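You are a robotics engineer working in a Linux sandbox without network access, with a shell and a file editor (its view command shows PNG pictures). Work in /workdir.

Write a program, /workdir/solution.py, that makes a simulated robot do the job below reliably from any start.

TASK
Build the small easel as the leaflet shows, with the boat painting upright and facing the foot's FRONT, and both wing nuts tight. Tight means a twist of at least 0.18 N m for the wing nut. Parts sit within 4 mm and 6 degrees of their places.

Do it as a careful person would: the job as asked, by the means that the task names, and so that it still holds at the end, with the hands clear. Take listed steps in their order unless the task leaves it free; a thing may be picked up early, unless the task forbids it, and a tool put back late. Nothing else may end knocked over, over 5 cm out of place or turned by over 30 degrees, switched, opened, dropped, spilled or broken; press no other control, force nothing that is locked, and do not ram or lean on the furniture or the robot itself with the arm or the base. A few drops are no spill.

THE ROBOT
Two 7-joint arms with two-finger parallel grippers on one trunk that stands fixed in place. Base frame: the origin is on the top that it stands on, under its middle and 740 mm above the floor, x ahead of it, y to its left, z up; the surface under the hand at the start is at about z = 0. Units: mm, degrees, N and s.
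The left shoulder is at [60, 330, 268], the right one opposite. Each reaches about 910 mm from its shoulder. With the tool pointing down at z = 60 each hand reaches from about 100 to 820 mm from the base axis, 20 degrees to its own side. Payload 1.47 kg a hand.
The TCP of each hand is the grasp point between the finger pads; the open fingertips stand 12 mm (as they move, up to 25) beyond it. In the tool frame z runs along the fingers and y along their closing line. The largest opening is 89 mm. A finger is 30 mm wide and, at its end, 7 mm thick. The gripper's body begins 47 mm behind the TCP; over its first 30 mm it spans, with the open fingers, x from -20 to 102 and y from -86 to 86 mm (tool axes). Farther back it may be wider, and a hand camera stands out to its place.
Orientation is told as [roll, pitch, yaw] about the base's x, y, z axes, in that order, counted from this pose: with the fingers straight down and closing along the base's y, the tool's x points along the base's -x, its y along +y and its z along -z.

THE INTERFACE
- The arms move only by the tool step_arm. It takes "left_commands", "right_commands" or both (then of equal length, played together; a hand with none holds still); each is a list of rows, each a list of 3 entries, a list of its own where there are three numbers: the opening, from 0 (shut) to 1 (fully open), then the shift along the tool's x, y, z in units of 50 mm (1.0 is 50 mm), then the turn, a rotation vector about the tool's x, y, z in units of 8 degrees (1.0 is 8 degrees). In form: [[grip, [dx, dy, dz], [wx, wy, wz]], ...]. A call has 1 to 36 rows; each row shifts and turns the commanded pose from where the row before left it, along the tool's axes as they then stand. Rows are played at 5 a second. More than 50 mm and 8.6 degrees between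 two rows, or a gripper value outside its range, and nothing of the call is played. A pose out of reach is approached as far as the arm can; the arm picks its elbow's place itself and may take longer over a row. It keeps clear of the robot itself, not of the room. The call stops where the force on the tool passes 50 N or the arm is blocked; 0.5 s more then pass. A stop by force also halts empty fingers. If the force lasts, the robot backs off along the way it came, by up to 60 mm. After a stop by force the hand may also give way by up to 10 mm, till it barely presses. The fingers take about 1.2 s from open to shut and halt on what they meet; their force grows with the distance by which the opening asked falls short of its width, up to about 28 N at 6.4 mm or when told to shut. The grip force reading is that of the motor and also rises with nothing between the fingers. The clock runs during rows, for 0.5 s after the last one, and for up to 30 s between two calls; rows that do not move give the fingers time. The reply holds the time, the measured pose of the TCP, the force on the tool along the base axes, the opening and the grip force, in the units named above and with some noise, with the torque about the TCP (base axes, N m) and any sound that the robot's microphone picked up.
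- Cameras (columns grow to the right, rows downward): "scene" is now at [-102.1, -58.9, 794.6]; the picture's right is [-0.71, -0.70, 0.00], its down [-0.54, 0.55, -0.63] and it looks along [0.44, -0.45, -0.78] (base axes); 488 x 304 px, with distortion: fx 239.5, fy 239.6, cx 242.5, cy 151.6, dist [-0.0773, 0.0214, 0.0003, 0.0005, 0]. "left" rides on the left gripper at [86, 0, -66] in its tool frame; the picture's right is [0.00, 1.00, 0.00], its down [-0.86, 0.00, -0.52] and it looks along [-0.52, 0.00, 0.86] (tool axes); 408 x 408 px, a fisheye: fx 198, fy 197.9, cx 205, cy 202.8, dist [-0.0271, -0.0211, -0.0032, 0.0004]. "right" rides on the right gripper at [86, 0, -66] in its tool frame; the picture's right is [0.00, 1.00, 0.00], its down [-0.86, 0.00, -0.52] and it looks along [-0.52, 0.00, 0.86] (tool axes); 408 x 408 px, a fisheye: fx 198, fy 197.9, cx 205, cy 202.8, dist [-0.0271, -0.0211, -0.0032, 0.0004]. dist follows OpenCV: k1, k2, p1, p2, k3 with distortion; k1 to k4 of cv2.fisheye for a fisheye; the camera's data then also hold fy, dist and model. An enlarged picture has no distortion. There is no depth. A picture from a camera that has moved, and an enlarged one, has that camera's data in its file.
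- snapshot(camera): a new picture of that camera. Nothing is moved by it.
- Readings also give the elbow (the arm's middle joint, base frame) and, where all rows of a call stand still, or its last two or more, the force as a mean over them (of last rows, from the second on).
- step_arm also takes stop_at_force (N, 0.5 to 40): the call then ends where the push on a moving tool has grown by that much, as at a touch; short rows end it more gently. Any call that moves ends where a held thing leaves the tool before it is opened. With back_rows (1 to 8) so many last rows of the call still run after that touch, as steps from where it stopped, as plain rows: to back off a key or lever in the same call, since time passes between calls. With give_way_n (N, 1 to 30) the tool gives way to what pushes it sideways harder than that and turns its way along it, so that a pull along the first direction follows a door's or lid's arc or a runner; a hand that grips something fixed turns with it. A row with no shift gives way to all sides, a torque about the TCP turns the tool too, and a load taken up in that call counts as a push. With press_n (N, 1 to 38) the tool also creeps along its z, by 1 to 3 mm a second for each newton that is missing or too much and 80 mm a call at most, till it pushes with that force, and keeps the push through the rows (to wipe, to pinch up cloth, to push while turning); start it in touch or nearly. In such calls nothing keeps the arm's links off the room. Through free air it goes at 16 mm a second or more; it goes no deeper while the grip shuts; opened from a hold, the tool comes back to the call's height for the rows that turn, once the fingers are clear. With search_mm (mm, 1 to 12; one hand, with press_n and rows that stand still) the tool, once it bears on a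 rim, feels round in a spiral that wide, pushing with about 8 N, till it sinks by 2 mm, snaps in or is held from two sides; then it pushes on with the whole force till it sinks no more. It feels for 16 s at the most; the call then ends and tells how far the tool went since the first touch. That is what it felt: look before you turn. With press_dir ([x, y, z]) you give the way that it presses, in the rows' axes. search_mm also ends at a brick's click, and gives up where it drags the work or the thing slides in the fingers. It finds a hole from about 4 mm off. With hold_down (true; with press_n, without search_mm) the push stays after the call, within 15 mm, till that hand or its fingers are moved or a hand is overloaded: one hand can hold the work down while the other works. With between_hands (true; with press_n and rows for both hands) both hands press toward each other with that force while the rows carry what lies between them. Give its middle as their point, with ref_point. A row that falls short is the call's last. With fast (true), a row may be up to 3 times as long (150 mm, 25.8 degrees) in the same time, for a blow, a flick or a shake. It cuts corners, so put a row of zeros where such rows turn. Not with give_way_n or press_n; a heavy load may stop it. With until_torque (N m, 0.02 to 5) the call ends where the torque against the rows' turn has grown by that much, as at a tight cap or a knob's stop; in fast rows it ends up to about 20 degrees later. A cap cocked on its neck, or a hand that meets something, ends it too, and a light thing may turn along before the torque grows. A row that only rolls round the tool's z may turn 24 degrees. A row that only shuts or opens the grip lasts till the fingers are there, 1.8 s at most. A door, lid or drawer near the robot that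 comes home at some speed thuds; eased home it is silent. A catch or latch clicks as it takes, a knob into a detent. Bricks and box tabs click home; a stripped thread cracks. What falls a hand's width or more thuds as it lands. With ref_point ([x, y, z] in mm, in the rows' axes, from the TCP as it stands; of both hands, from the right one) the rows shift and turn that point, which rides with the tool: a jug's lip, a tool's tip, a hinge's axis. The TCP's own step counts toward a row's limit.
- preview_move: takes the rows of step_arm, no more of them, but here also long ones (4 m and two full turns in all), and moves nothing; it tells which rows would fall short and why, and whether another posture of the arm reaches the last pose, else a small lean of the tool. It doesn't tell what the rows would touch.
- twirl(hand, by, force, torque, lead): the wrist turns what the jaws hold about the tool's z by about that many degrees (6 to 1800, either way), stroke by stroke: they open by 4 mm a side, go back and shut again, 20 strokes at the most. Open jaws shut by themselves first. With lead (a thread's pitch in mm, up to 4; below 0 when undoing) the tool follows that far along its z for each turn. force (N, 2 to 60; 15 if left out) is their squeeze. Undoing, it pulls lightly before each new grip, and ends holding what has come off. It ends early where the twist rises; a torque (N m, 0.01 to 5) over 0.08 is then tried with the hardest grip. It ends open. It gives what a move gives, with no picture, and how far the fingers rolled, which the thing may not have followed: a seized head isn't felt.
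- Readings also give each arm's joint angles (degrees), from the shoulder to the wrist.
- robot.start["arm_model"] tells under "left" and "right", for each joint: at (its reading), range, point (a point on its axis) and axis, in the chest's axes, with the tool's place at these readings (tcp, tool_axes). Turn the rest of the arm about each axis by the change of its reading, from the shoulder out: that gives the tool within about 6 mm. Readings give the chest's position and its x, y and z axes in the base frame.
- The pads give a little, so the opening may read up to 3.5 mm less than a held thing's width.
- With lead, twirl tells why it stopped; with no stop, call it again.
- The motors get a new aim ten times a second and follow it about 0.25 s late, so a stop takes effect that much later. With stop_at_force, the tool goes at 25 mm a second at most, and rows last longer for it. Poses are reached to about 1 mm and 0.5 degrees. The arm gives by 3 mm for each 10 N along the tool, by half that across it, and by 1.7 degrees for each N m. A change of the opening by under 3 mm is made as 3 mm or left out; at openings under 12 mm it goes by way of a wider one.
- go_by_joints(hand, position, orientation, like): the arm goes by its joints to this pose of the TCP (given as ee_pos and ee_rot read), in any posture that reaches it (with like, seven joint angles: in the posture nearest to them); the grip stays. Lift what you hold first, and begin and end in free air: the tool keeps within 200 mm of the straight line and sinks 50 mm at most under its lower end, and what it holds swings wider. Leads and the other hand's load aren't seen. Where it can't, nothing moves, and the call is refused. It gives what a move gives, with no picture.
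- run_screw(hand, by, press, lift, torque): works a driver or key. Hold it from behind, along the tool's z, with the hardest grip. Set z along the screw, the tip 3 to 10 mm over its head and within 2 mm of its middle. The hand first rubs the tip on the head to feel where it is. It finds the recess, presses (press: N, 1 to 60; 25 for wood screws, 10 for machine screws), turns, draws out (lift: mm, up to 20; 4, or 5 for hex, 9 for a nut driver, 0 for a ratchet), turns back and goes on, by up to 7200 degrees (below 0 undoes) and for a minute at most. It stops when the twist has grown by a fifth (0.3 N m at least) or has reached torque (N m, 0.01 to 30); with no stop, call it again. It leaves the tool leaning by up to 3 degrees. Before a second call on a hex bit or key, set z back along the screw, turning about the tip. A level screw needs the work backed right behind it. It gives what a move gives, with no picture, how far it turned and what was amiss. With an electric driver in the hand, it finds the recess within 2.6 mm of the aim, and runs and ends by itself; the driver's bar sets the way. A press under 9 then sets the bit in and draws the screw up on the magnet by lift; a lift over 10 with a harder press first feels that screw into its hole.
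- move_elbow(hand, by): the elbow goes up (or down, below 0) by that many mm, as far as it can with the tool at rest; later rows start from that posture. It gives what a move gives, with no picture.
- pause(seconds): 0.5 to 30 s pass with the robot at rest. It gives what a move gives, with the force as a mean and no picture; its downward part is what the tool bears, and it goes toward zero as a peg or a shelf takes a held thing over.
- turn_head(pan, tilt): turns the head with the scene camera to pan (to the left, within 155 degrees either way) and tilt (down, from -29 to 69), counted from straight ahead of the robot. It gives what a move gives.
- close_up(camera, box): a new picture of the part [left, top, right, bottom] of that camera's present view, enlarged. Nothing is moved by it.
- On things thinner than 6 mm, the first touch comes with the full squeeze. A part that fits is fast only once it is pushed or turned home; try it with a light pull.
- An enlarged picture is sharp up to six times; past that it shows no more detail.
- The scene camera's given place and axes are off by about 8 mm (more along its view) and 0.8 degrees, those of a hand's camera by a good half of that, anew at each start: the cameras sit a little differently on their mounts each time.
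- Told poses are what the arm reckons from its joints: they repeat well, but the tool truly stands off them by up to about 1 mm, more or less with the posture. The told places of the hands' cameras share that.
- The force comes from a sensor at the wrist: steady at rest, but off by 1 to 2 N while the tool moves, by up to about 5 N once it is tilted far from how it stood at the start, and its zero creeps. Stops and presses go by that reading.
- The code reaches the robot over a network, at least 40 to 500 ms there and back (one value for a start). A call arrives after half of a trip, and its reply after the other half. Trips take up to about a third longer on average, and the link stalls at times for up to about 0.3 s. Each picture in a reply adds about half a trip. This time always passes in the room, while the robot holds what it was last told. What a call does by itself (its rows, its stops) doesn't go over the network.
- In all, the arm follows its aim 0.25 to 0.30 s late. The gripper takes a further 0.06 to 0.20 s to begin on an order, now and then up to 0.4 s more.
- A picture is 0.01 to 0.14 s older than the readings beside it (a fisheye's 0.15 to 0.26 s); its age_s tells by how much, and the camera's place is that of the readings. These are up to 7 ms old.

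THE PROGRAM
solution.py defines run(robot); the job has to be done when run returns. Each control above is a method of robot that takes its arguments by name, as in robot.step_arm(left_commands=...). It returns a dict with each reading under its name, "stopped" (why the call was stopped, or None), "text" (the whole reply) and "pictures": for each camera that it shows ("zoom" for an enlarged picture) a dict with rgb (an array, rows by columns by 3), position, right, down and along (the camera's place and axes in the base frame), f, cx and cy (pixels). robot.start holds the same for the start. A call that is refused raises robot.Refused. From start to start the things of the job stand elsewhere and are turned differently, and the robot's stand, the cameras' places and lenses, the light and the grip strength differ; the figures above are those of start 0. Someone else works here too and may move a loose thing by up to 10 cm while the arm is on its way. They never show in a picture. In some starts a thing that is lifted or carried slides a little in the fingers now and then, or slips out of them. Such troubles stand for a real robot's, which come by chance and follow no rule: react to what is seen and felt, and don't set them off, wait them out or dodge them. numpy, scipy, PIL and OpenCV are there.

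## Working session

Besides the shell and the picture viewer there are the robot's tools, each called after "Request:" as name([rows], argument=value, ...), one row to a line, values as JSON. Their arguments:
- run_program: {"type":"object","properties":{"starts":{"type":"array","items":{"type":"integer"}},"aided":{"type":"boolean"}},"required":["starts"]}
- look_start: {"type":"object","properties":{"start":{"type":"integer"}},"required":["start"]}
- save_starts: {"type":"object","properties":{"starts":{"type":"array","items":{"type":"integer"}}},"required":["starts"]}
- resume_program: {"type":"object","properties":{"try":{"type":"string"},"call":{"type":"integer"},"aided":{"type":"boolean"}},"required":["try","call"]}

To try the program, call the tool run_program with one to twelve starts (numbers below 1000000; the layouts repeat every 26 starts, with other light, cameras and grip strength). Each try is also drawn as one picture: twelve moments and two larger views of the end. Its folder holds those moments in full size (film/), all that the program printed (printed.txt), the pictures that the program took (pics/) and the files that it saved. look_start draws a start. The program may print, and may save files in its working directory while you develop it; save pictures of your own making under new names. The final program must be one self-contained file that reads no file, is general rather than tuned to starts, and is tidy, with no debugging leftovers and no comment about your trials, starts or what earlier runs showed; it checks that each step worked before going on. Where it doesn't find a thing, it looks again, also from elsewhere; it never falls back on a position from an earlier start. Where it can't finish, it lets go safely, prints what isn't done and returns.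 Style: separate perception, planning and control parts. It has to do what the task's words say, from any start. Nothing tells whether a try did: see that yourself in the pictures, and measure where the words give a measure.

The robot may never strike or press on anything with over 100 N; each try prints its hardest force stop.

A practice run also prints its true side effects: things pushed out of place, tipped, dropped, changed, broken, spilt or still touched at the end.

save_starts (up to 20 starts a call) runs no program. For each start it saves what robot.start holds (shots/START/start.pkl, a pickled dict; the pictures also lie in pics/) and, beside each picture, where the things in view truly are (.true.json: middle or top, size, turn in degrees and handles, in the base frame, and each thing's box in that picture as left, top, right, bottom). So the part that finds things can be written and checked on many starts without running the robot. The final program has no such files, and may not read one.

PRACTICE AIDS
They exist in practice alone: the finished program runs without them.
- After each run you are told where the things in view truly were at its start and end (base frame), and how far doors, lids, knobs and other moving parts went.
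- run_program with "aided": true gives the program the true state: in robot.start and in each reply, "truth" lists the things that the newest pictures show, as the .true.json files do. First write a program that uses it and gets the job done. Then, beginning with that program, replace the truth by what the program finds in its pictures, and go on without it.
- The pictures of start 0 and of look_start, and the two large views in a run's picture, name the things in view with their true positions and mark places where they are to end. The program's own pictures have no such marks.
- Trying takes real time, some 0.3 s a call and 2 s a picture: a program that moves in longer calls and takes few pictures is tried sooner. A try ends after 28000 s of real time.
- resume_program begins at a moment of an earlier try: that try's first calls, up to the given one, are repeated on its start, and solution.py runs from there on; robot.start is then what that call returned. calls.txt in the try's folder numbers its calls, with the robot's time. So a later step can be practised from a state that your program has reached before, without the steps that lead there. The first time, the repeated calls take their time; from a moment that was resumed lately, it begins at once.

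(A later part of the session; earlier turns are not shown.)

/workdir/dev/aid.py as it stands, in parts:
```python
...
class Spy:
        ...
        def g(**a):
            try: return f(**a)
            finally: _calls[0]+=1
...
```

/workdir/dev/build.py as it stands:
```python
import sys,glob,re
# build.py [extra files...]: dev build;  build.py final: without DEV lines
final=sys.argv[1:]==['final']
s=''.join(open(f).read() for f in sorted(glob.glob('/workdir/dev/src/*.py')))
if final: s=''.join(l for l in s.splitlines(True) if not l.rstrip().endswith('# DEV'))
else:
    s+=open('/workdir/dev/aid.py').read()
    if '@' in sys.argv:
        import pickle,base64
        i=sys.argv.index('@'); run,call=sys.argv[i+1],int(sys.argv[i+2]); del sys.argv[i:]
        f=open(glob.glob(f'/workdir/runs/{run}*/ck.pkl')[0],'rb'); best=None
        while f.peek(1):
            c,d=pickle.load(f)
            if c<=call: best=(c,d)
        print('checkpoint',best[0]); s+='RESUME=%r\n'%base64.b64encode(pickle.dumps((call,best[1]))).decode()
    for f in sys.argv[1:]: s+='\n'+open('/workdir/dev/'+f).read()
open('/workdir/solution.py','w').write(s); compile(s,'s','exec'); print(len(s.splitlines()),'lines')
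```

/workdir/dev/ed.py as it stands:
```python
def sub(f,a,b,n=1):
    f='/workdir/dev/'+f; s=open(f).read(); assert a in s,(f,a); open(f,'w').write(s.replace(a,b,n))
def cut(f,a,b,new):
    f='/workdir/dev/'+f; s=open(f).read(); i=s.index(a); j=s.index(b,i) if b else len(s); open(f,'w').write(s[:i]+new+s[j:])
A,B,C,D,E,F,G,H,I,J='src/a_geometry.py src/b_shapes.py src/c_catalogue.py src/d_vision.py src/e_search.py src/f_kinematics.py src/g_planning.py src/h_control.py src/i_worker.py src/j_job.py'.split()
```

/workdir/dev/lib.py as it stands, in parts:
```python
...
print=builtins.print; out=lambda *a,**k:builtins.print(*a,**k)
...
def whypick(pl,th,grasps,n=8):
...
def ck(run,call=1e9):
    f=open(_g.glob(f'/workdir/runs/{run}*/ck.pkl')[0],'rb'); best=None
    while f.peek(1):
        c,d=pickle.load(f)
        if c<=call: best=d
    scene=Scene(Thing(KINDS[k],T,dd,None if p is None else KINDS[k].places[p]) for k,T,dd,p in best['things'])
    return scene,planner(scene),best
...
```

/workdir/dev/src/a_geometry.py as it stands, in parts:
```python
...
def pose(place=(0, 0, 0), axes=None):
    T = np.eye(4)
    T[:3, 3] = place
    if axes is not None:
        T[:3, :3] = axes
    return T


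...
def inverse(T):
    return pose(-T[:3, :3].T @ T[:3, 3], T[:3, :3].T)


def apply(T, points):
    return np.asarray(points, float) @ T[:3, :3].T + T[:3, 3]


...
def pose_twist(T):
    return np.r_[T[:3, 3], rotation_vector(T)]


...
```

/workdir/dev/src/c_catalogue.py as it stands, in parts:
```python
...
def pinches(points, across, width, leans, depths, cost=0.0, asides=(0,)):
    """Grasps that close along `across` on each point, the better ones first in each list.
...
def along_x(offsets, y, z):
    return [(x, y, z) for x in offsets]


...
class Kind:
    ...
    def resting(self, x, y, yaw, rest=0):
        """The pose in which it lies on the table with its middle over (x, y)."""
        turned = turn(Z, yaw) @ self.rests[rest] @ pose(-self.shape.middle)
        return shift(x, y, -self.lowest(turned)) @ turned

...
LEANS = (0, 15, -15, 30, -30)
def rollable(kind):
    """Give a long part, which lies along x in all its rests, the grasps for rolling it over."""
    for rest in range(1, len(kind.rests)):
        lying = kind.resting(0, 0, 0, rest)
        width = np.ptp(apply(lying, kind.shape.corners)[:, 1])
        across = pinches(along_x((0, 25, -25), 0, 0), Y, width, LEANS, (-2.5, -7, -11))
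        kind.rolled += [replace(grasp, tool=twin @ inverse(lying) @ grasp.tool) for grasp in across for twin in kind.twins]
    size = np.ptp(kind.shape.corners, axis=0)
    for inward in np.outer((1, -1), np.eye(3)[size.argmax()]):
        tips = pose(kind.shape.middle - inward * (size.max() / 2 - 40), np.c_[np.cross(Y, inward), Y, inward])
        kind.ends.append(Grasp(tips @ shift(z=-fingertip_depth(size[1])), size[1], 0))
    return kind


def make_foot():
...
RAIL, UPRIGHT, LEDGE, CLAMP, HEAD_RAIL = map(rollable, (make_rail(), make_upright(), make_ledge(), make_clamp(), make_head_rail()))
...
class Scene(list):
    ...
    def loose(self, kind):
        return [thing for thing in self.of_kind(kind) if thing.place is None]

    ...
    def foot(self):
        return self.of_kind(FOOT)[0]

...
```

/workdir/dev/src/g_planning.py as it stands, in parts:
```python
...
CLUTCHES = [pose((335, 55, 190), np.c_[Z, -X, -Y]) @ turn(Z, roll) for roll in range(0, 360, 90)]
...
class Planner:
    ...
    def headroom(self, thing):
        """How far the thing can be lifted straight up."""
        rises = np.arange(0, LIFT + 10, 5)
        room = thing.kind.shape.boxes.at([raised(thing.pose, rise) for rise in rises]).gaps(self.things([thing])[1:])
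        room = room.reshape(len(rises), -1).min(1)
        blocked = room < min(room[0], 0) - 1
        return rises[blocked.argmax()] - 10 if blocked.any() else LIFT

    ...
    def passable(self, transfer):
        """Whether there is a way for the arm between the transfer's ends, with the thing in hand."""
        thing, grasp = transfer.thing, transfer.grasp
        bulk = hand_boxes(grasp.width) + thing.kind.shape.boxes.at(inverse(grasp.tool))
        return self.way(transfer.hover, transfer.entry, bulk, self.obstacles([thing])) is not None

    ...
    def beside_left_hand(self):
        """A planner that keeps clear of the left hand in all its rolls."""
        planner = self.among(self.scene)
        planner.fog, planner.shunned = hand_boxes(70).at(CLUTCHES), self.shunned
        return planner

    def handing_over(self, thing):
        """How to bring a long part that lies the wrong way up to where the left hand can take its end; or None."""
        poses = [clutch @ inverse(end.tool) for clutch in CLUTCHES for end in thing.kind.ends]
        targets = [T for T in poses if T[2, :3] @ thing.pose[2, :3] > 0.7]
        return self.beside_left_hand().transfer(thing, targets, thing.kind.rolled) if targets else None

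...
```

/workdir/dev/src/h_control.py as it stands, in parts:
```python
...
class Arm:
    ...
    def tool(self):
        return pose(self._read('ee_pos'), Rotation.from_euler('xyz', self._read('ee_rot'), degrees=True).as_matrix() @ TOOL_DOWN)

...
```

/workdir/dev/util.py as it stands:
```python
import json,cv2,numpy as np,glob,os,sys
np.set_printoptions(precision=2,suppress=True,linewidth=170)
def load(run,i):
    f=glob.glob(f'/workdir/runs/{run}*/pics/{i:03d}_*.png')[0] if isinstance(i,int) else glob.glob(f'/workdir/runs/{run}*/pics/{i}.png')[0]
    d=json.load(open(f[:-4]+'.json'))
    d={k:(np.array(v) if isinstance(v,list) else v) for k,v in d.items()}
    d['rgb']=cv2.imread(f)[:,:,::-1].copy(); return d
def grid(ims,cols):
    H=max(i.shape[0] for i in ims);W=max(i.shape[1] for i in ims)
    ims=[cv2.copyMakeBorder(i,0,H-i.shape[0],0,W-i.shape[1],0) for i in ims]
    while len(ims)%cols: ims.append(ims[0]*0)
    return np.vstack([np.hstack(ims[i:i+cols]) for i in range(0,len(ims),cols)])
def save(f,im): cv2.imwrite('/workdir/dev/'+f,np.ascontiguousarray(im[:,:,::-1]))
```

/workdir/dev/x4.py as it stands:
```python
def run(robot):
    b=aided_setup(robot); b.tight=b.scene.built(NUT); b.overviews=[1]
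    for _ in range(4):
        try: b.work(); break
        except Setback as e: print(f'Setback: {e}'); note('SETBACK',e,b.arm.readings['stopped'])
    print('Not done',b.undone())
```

View /workdir/runs/062_start160/film.png

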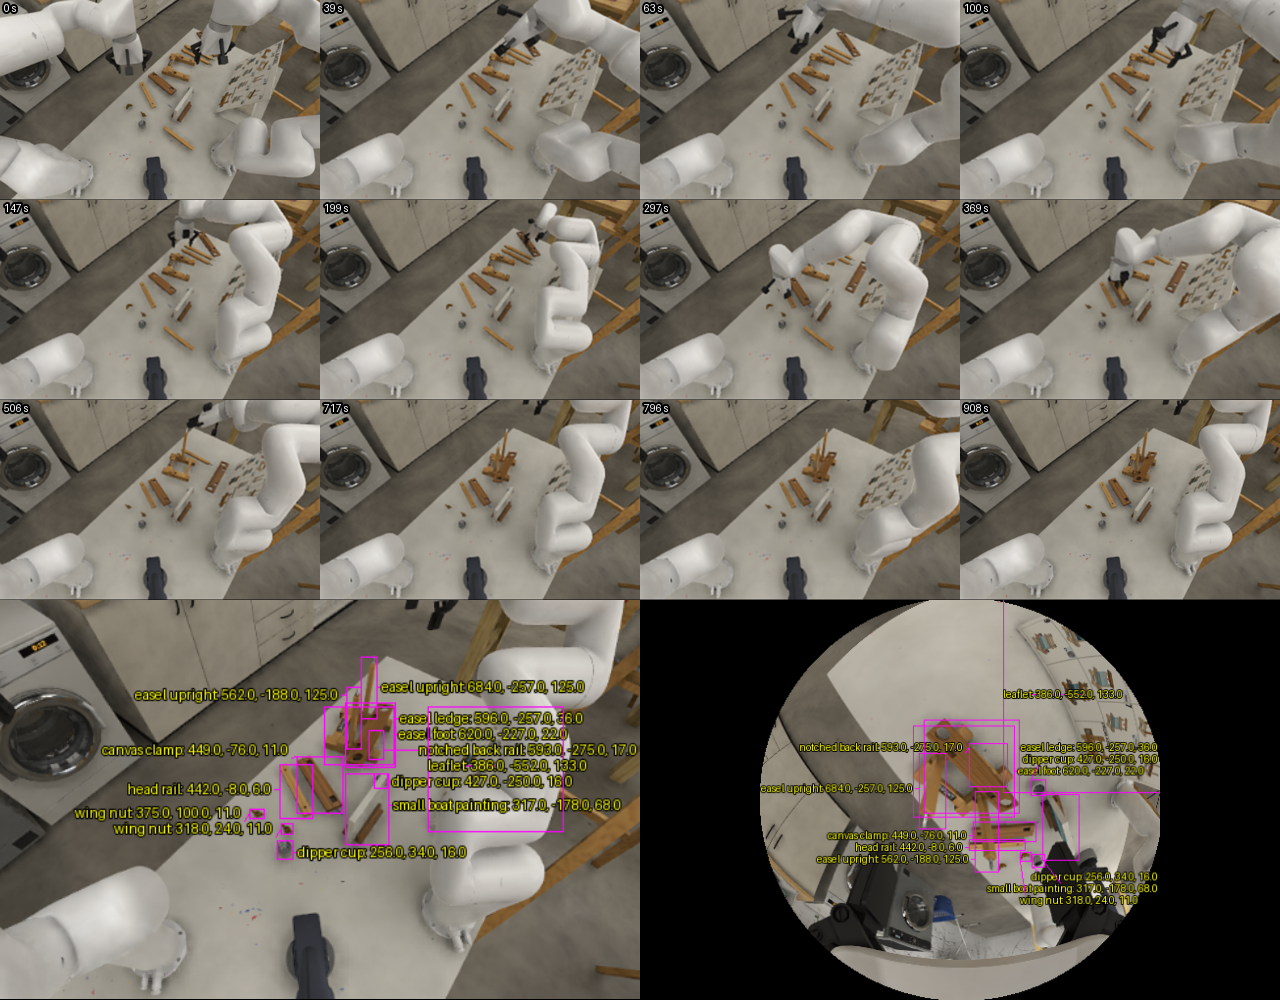

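```bash
cd /workdir/dev; cat > t.py <<'E'
from lib import *
scene,pl,c=ck('062_start160',425)
th=scene.loose(LEDGE)[0]
print(pose_twist(inverse(scene.foot.pose)@th.pose), pl.headroom(th))
p2=pl.beside_left_hand()
poses = [clutch @ inverse(end.tool) for clutch in CLUTCHES for end in th.kind.ends]
print([round(T[2,:3]@th.pose[2,:3],2) for T in poses])
whypick(p2,th,LEDGE.rolled,40)
E
python t.py | cut -c1-200
```

```text
[   6.13   35.3    46.21 -165.45    5.93   -0.78] 45
[np.float64(0.97), np.float64(-0.97), np.float64(0.25), np.float64(0.25), np.float64(-0.97), np.float64(0.97), np.float64(-0.25), np.float64(-0.25)]
  pick 0.0 [ 0.  0. -3.] lean -0 None [(-6.4, 'upright', 10), (-1.4, 'upright', 11)] [ 12.  34.   0.  99. -12.  58.  53.] True [17.]
  pick 0.0 [ 0.  0. -3.] lean 0 None [(-9.2, 'upright', 12), (0.3, 'upright', 10)] [  12.   34.    0.   99.  -12.   58. -127.] True [17.]
  pick 1.0 [ 0.  0. -8.] lean -0 None [(-6.4, 'upright', 10), (-2.6, 'upright', 11)] [ 12.  34.   0.  98. -12.  59.  53.] True [19.]
  pick 1.0 [ 0.  0. -8.] lean 0 None [(-10.4, 'upright', 12), (0.2, 'upright', 10)] [  12.   34.    0.   98.  -12.   59. -127.] True [19.]
  pick 1.0 [ 6.  0. -3.] lean 14 None [(-34.5, 'upright', 13), (-7.2, 'upright', 11)] [ 15.  28.   0. 111. -30.  45.  69.] True [20.]
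  pick 1.0 [-6.  0. -3.] lean 15 None [(-35.0, 'upright', 13), (-17.3, 'upright', 11)] [   8.   44.    0.   82.   -1.   75. -136.] True [37.]
  pick 1.0 [25.  0. -3.] lean -0 None [(-17.6, 'upright', 10), (-1.9, 'upright', 11)] [ 13.  31.   0. 103. -12.  57.  55.] True [17.]
  pick 1.0 [25.  0. -3.] lean 0 None [(-9.2, 'upright', 12), (6.6, 'back rail', 4)] [  13.   31.    0.  103.  -12.   57. -125.] True [17.]
  pick 2.0 [  0.   0. -12.] lean -0 None [(-6.4, 'upright', 10), (-3.6, 'upright', 11)] [ 12.  34.   0.  98. -12.  59.  53.] True [21.]
  pick 2.0 [  0.   0. -12.] lean 0 None [(-11.4, 'upright', 12), (0.1, 'upright', 10)] [  12.   34.    0.   98.  -12.   59. -127.] True [21.]
  pick 2.0 [ 7.  0. -7.] lean 14 None [(-33.4, 'upright', 13), (-8.4, 'upright', 11)] [ 15.  28.   0. 111. -30.  46.  69.] True [23.]
  pick 2.0 [-7.  0. -7.] lean 15 None [(-35.0, 'upright', 13), (-18.3, 'upright', 11)] [   8.   44.    0.   81.   -1.   76. -136.] True [38.]
  pick 2.0 [-6.  0. -3.] lean -15 None [(-35.0, 'upright', 13), (8.3, 'back rail', 0)] [ 8. 44.  0. 82. -1. 75. 44.] True [37.]
  pick 2.0 [ 6.  0. -3.] lean -14 None [(-34.5, 'upright', 13), (6.1, 'back rail', 4)] [  15.   28.    0.  111.  -30.   45. -111.] True [20.]
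  pick 2.0 [25.  0. -8.] lean -0 None [(-17.6, 'upright', 10), (-3.0, 'upright', 11)] [ 14.  31.   0. 103. -12.  57.  55.] True [20.]
  pick 2.0 [25.  0. -8.] lean 0 None [(-10.4, 'upright', 12), (8.3, 'foot', 0)] [  14.   31.    0.  103.  -12.   57. -125.] True [20.]
  pick 2.0 [31.  0. -3.] lean 14 None [(-56.1, 'upright', 9), (2.2, 'foot', 6)] [ 17.  26.   0. 115. -30.  45.  71.] True [30.]
  pick 2.0 [19.  0. -3.] lean 15 None [(-16.4, 'upright', 11), (-12.3, 'upright', 13)] [   9.   40.    0.   88.    0.   72. -135.] True [35.]
  pick 2.0 [-25.   0.  -3.] lean -0 None [(-7.0, 'upright', 13), (7.9, 'back rail', 0)] [ 10.  37.   0.  93. -12.  60.  51.] True [20.]
  pick 2.0 [-25.   0.  -3.] lean 0 None [(-11.9, 'upright', 11), (-10.8, 'upright', 10)] [  10.   37.    0.   93.  -12.   60. -129.] True [20.]
  pick 3.0 [  9.   0. -11.] lean 14 None [(-32.3, 'upright', 13), (-9.4, 'upright', 11)] [ 15.  28.   0. 111. -29.  46.  68.] True [26.]
  pick 3.0 [ -9.   0. -11.] lean 15 None [(-35.0, 'upright', 13), (-19.2, 'upright', 11)] [   8.   44.    0.   80.   -1.   77. -136.] True [40.]
  pick 3.0 [-7.  0. -7.] lean -15 None [(-35.0, 'upright', 13), (9.4, 'back rail', 0)] [ 8. 44.  0. 81. -1. 76. 44.] True [37.]
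  pick 3.0 [ 7.  0. -7.] lean -14 None [(-33.4, 'upright', 13), (6.6, 'back rail', 4)] [  15.   28.    0.  111.  -30.   46. -111.] True [23.]
  pick 3.0 [12.  0. -0.] lean 29 None [(-55.7, 'upright', 9), (6.0, 'back rail', 0)] [ 18.  26.   0. 119. -55.  40.  92.] True [21.]
  pick 3.0 [-12.   0.  -0.] lean 29 None [(-56.7, 'upright', 9), (5.1, 'upright', 11)] [   4.   58.    0.   59.    8.   96. -140.] True [6.]
  pick 3.0 [ 25.   0. -12.] lean -0 None [(-17.6, 'upright', 10), (-4.0, 'upright', 11)] [ 14.  31.   0. 103. -12.  58.  54.] True [22.]
  pick 3.0 [ 25.   0. -12.] lean 0 None [(-11.4, 'upright', 12), (8.7, 'foot', 0)] [  14.   31.    0.  103.  -12.   58. -126.] True [22.]
  pick 3.0 [32.  0. -7.] lean 14 None [(-56.3, 'upright', 9), (5.0, 'foot', 4)] [ 17.  26.   0. 115. -30.  45.  71.] True [33.]
  pick 3.0 [18.  0. -7.] lean 15 None [(-17.6, 'upright', 11), (-12.3, 'upright', 13)] [   9.   40.    0.   88.    0.   73. -135.] True [39.]
  pick 3.0 [19.  0. -3.] lean -15 None [(-12.3, 'upright', 13), (-2.7, 'upright', 10)] [ 9. 40.  0. 88.  0. 72. 45.] True [35.]
  pick 3.0 [31.  0. -3.] lean -14 None [(-56.1, 'upright', 9), (2.2, 'foot', 2)] [  17.   26.    0.  115.  -30.   45. -109.] True [30.]
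  pick 3.0 [-25.   0.  -8.] lean -0 None [(-7.0, 'upright', 13), (10.9, 'back rail', 0)] [ 10.  37.   0.  93. -12.  61.  51.] True [23.]
  pick 3.0 [-25.   0.  -8.] lean 0 None [(-13.1, 'upright', 11), (-11.9, 'upright', 10)] [  10.   37.    0.   93.  -12.   61. -129.] True [23.]
  pick 3.0 [-19.   0.  -3.] lean 14 None [(-16.7, 'upright', 13), (-5.6, 'upright', 11)] [ 13.  31.   0. 107. -29.  46.  66.] True [13.]
  pick 3.0 [-31.   0.  -3.] lean 15 None [(-49.7, 'upright', 9), (-0.4, 'upright', 11)] [   6.   48.    0.   75.   -1.   78. -138.] True [22.]
  pick 4.0 [ -9.   0. -11.] lean -15 None [(-35.0, 'upright', 13), (10.3, 'back rail', 0)] [ 8. 44.  0. 80. -1. 77. 44.] True [40.]
  pick 4.0 [  9.   0. -11.] lean -14 None [(-32.3, 'upright', 13), (10.3, 'back rail', 4)] [  15.   27.    0.  111.  -29.   46. -112.] True [26.]
  pick 4.0 [14.  0. -4.] lean 29 None [(-53.4, 'upright', 9), (6.0, 'back rail', 0)] [ 18.  25.   0. 119. -54.  40.  92.] True [24.]
  pick 4.0 [-14.   0.  -4.] lean 29 None [(-56.7, 'upright', 9), (7.3, 'upright', 11)] [   4.   59.    0.   57.    8.   97. -140.] True [8.]
```

```bash
cd /workdir/dev; cat > /tmp/e2.py <<'E'
import sys; sys.path.insert(0,'/workdir/dev')
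from ed import *
sub(C,'''    for rest in range(1, len(kind.rests)):
        lying = kind.resting(0, 0, 0, rest)
        width = np.ptp(apply(lying, kind.shape.corners)[:, 1])
        across = pinches(along_x((0, 25, -25), 0, 0), Y, width, LEANS, (-2.5, -7, -11))
''','''    size = np.ptp(kind.shape.corners, axis=0)
    for rest in range(1, len(kind.rests)):
        lying = kind.resting(0, 0, 0, rest)
        width = np.ptp(apply(lying, kind.shape.corners)[:, 1])
        across = pinches(along_x((0, 25, -25), 0, 0), Y, width, LEANS, (-2.5, -7, -11))
        across += pinches(along_x(np.array([0.35, -0.35]) * size.max(), 0, 0), Y, width, (30, -30), (-4, -9, -14), 9)
''')
sub(C,'''    size = np.ptp(kind.shape.corners, axis=0)
    for inward''','''    for inward''')
E
python /tmp/e2.py; cat > t.py <<'E'
from lib import *
scene,pl,c=ck('062_start160',425)
th=scene.loose(LEDGE)[0]
p2=pl.beside_left_hand()
whypick(p2,th,[g for g in LEDGE.rolled if g.cost>=9 and abs(g.tool[0,3])>60],24)
t=pl.handing_over(th); print(t and (t.cost,t.grasp.tool[:3,3],t.hover,t.entry, pl.passable(t)))
E
python t.py | cut -c1-200
```

```text
  pick 9.0 [107.   0.  -1.] lean 29 None [(-20.5, 'upright', 11), (0.5, 'foot', 4)] [ 28.  19.   0. 129. -53.  43. 101.] True [40.]
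  pick 9.0 [82.  0. -1.] lean 29 None [(-26.4, 'upright', 8), (-14.1, 'upright', 13)] [   9.   41.    0.   88.   11.   82. -138.] True [27.]
  pick 10.0 [110.   0.  -6.] lean 29 None [(-21.8, 'upright', 11), (5.3, 'foot', 4)] [ 28.  18.   0. 129. -52.  43. 101.] True [40.]
  pick 10.0 [79.  0. -6.] lean 29 None [(-23.9, 'upright', 8), (-14.1, 'upright', 13)] [   9.   41.    0.   88.   11.   83. -138.] True [32.]
  pick 10.0 [82.  0. -1.] lean -29 None [(-26.4, 'upright', 8), (-14.1, 'upright', 13)] [ 9. 41.  0. 88. 11. 82. 42.] True [27.]
  pick 10.0 [107.   0.  -1.] lean -29 None [(0.5, 'foot', 0), (2.2, 'upright', 0)] [ 28.  19.   0. 129. -53.  43. -79.] True [40.]
  pick 10.0 [-82.   0.  -1.] lean 29 None [(-20.0, 'upright', 8), (-18.0, 'upright', 13)] [ 10.  35.   0. 105. -53.  39.  81.] True [5.]
  pick 10.0 [-107.    0.   -1.] lean 29 None [(-11.1, 'upright', 11), (-3.2, 'foot', 0)] [  -1.   94.    0.   12.    6.  128. -141.] False [4.]
  pick 11.0 [112.   0. -10.] lean 29 None [(-23.1, 'upright', 11), (10.2, 'foot', 4)] [ 29.  17.   0. 129. -52.  44. 100.] True [40.]
  pick 11.0 [ 77.   0. -10.] lean 29 None [(-21.4, 'upright', 8), (-14.1, 'upright', 13)] [   9.   41.    0.   87.   10.   84. -137.] True [36.]
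  pick 11.0 [79.  0. -6.] lean -29 None [(-24.8, 'upright', 10), (-14.1, 'upright', 13)] [ 9. 41.  0. 88. 11. 83. 42.] True [32.]
  pick 11.0 [110.   0.  -6.] lean -29 3.0 [(4.6, 'upright', 0), (5.3, 'foot', 0)] [ 28.  18.   0. 129. -52.  43. -79.] True [40.]
  pick 11.0 [-79.   0.  -6.] lean 29 None [(-18.0, 'upright', 13), (-17.5, 'upright', 8)] [ 10.  34.   0. 105. -52.  40.  81.] True [6.]
  pick 11.0 [-110.    0.   -6.] lean 29 None [(-12.0, 'upright', 11), (1.7, 'foot', 0)] [  -1.   94.    0.   12.    6.  130. -141.] False [4.]
  pick 11.0 [-107.    0.   -1.] lean -29 None [(-3.2, 'foot', 4), (1.2, 'upright', 5)] [ -1.  94.   0.  12.   6. 128.  39.] False [4.]
  pick 11.0 [-82.   0.  -1.] lean -29 None [(-20.0, 'upright', 8), (-18.0, 'upright', 13)] [ 10.  35.   0. 105. -53.  39. -99.] True [6.]
  pick 12.0 [ 77.   0. -10.] lean -29 None [(-25.7, 'upright', 10), (-14.1, 'upright', 13)] [ 9. 41.  0. 87. 10. 84. 43.] True [36.]
  pick 12.0 [112.   0. -10.] lean -29 3.0 [(7.1, 'upright', 0), (10.2, 'foot', 0)] [ 29.  17.   0. 129. -52.  44. -80.] True [40.]
  pick 12.0 [-77.   0. -10.] lean 29 None [(-18.0, 'upright', 13), (-15.0, 'upright', 8)] [ 11.  33.   0. 105. -52.  40.  81.] True [9.]
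  pick 12.0 [-112.    0.  -10.] lean 29 None [(-12.9, 'upright', 11), (6.6, 'foot', 0)] [  -1.   94.    0.   11.    6.  132. -141.] False [4.]
  pick 12.0 [-110.    0.   -6.] lean -29 None [(1.7, 'foot', 4), (3.3, 'upright', 4)] [ -1.  94.   0.  12.   6. 130.  39.] False [4.]
  pick 12.0 [-79.   0.  -6.] lean -29 None [(-18.0, 'upright', 13), (-17.5, 'upright', 8)] [ 10.  34.   0. 105. -52.  40. -99.] True [6.]
  pick 13.0 [-112.    0.  -10.] lean -29 None [(3.3, 'upright', 4), (6.6, 'foot', 4)] [ -1.  94.   0.  11.   6. 132.  39.] False [4.]
  pick 13.0 [-77.   0. -10.] lean -29 None [(-18.0, 'upright', 13), (-15.7, 'upright', 10)] [ 11.  33.   0. 105. -52.  40. -99.] True [9.]
(np.float64(15.018306204236515), array([109.97,   0.  ,  -5.79]), array([ 29.09,  10.39,   0.  , 129.32, -46.55,  48.43, -86.86]), array([ 10.55, -39.23,   0.  , 150.47,  32.42,  66.48,  87.92]), True
```

```bash
cd /workdir/dev; python build.py x4.py @ 059_start160 375
```

```text
checkpoint 375
2823 lines
```

Request:
resume_program(try="059_start160", call=375)

```text
start 160: the program ran to its end; ended at 1830 s after 656 calls; force stops 0; side effects: none; picture: runs/063_start160/film.png
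truly, at the start (base frame, mm): easel foot middle [622.0, -226.0, 22.0], turned 150.0 degrees; notched back rail middle [167.0, -131.0, 13.0], turned 43.0 degrees; easel upright middle [700.0, -360.0, 7.0], turned 134.0 degrees; dipper cup middle [256.0, 34.0, 16.0], turned -97.0 degrees; easel upright middle [739.0, -390.0, 7.0], turned 135.0 degrees; dipper cup middle [427.0, -250.0, 16.0], turned -89.0 degrees; easel ledge middle [830.0, -479.0, 11.0], turned -169.0 degrees; small boat painting middle [317.0, -178.0, 68.0], turned 138.0 degrees; canvas clamp middle [505.0, -99.0, 11.0], turned -143.0 degrees; head rail middle [442.0, -8.0, 6.0], turned -162.0 degrees; wing nut middle [377.0, 98.0, 9.0], turned -58.0 degrees; wing nut middle [318.0, 24.0, 11.0], turned -136.0 degrees; canvas holder middle [317.0, -178.0, 15.0], turned 138.0 degrees; leaflet middle [386.0, -552.0, 133.0], turned 142.0 degrees
truly, at the end (base frame, mm): easel foot middle [584.0, -234.0, 22.0], turned 148.0 degrees; notched back rail middle [554.0, -281.0, 17.0], turned -32.0 degrees; easel upright middle [527.0, -193.0, 125.0], turned -33.0 degrees; dipper cup middle [691.0, -278.0, 58.0], turned 176.0 degrees; easel upright middle [645.0, -267.0, 125.0], turned -34.0 degrees; dipper cup middle [500.0, -155.0, 58.0], turned -62.0 degrees; easel ledge middle [594.0, -219.0, 55.0], turned 147.0 degrees; small boat painting middle [597.0, -217.0, 116.0], turned 148.0 degrees; canvas clamp middle [591.0, -223.0, 179.0], turned 148.0 degrees; head rail middle [586.0, -229.0, 227.0], turned 148.0 degrees; wing nut middle [527.0, -194.0, 243.0], turned -103.0 degrees; wing nut middle [645.0, -267.0, 243.0], turned -127.0 degrees; leaflet middle [386.0, -552.0, 133.0], turned 142.0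 degrees
[1031] Not done []
```

```bash
cd /workdir/dev; python build.py
```

```text
2815 lines
```

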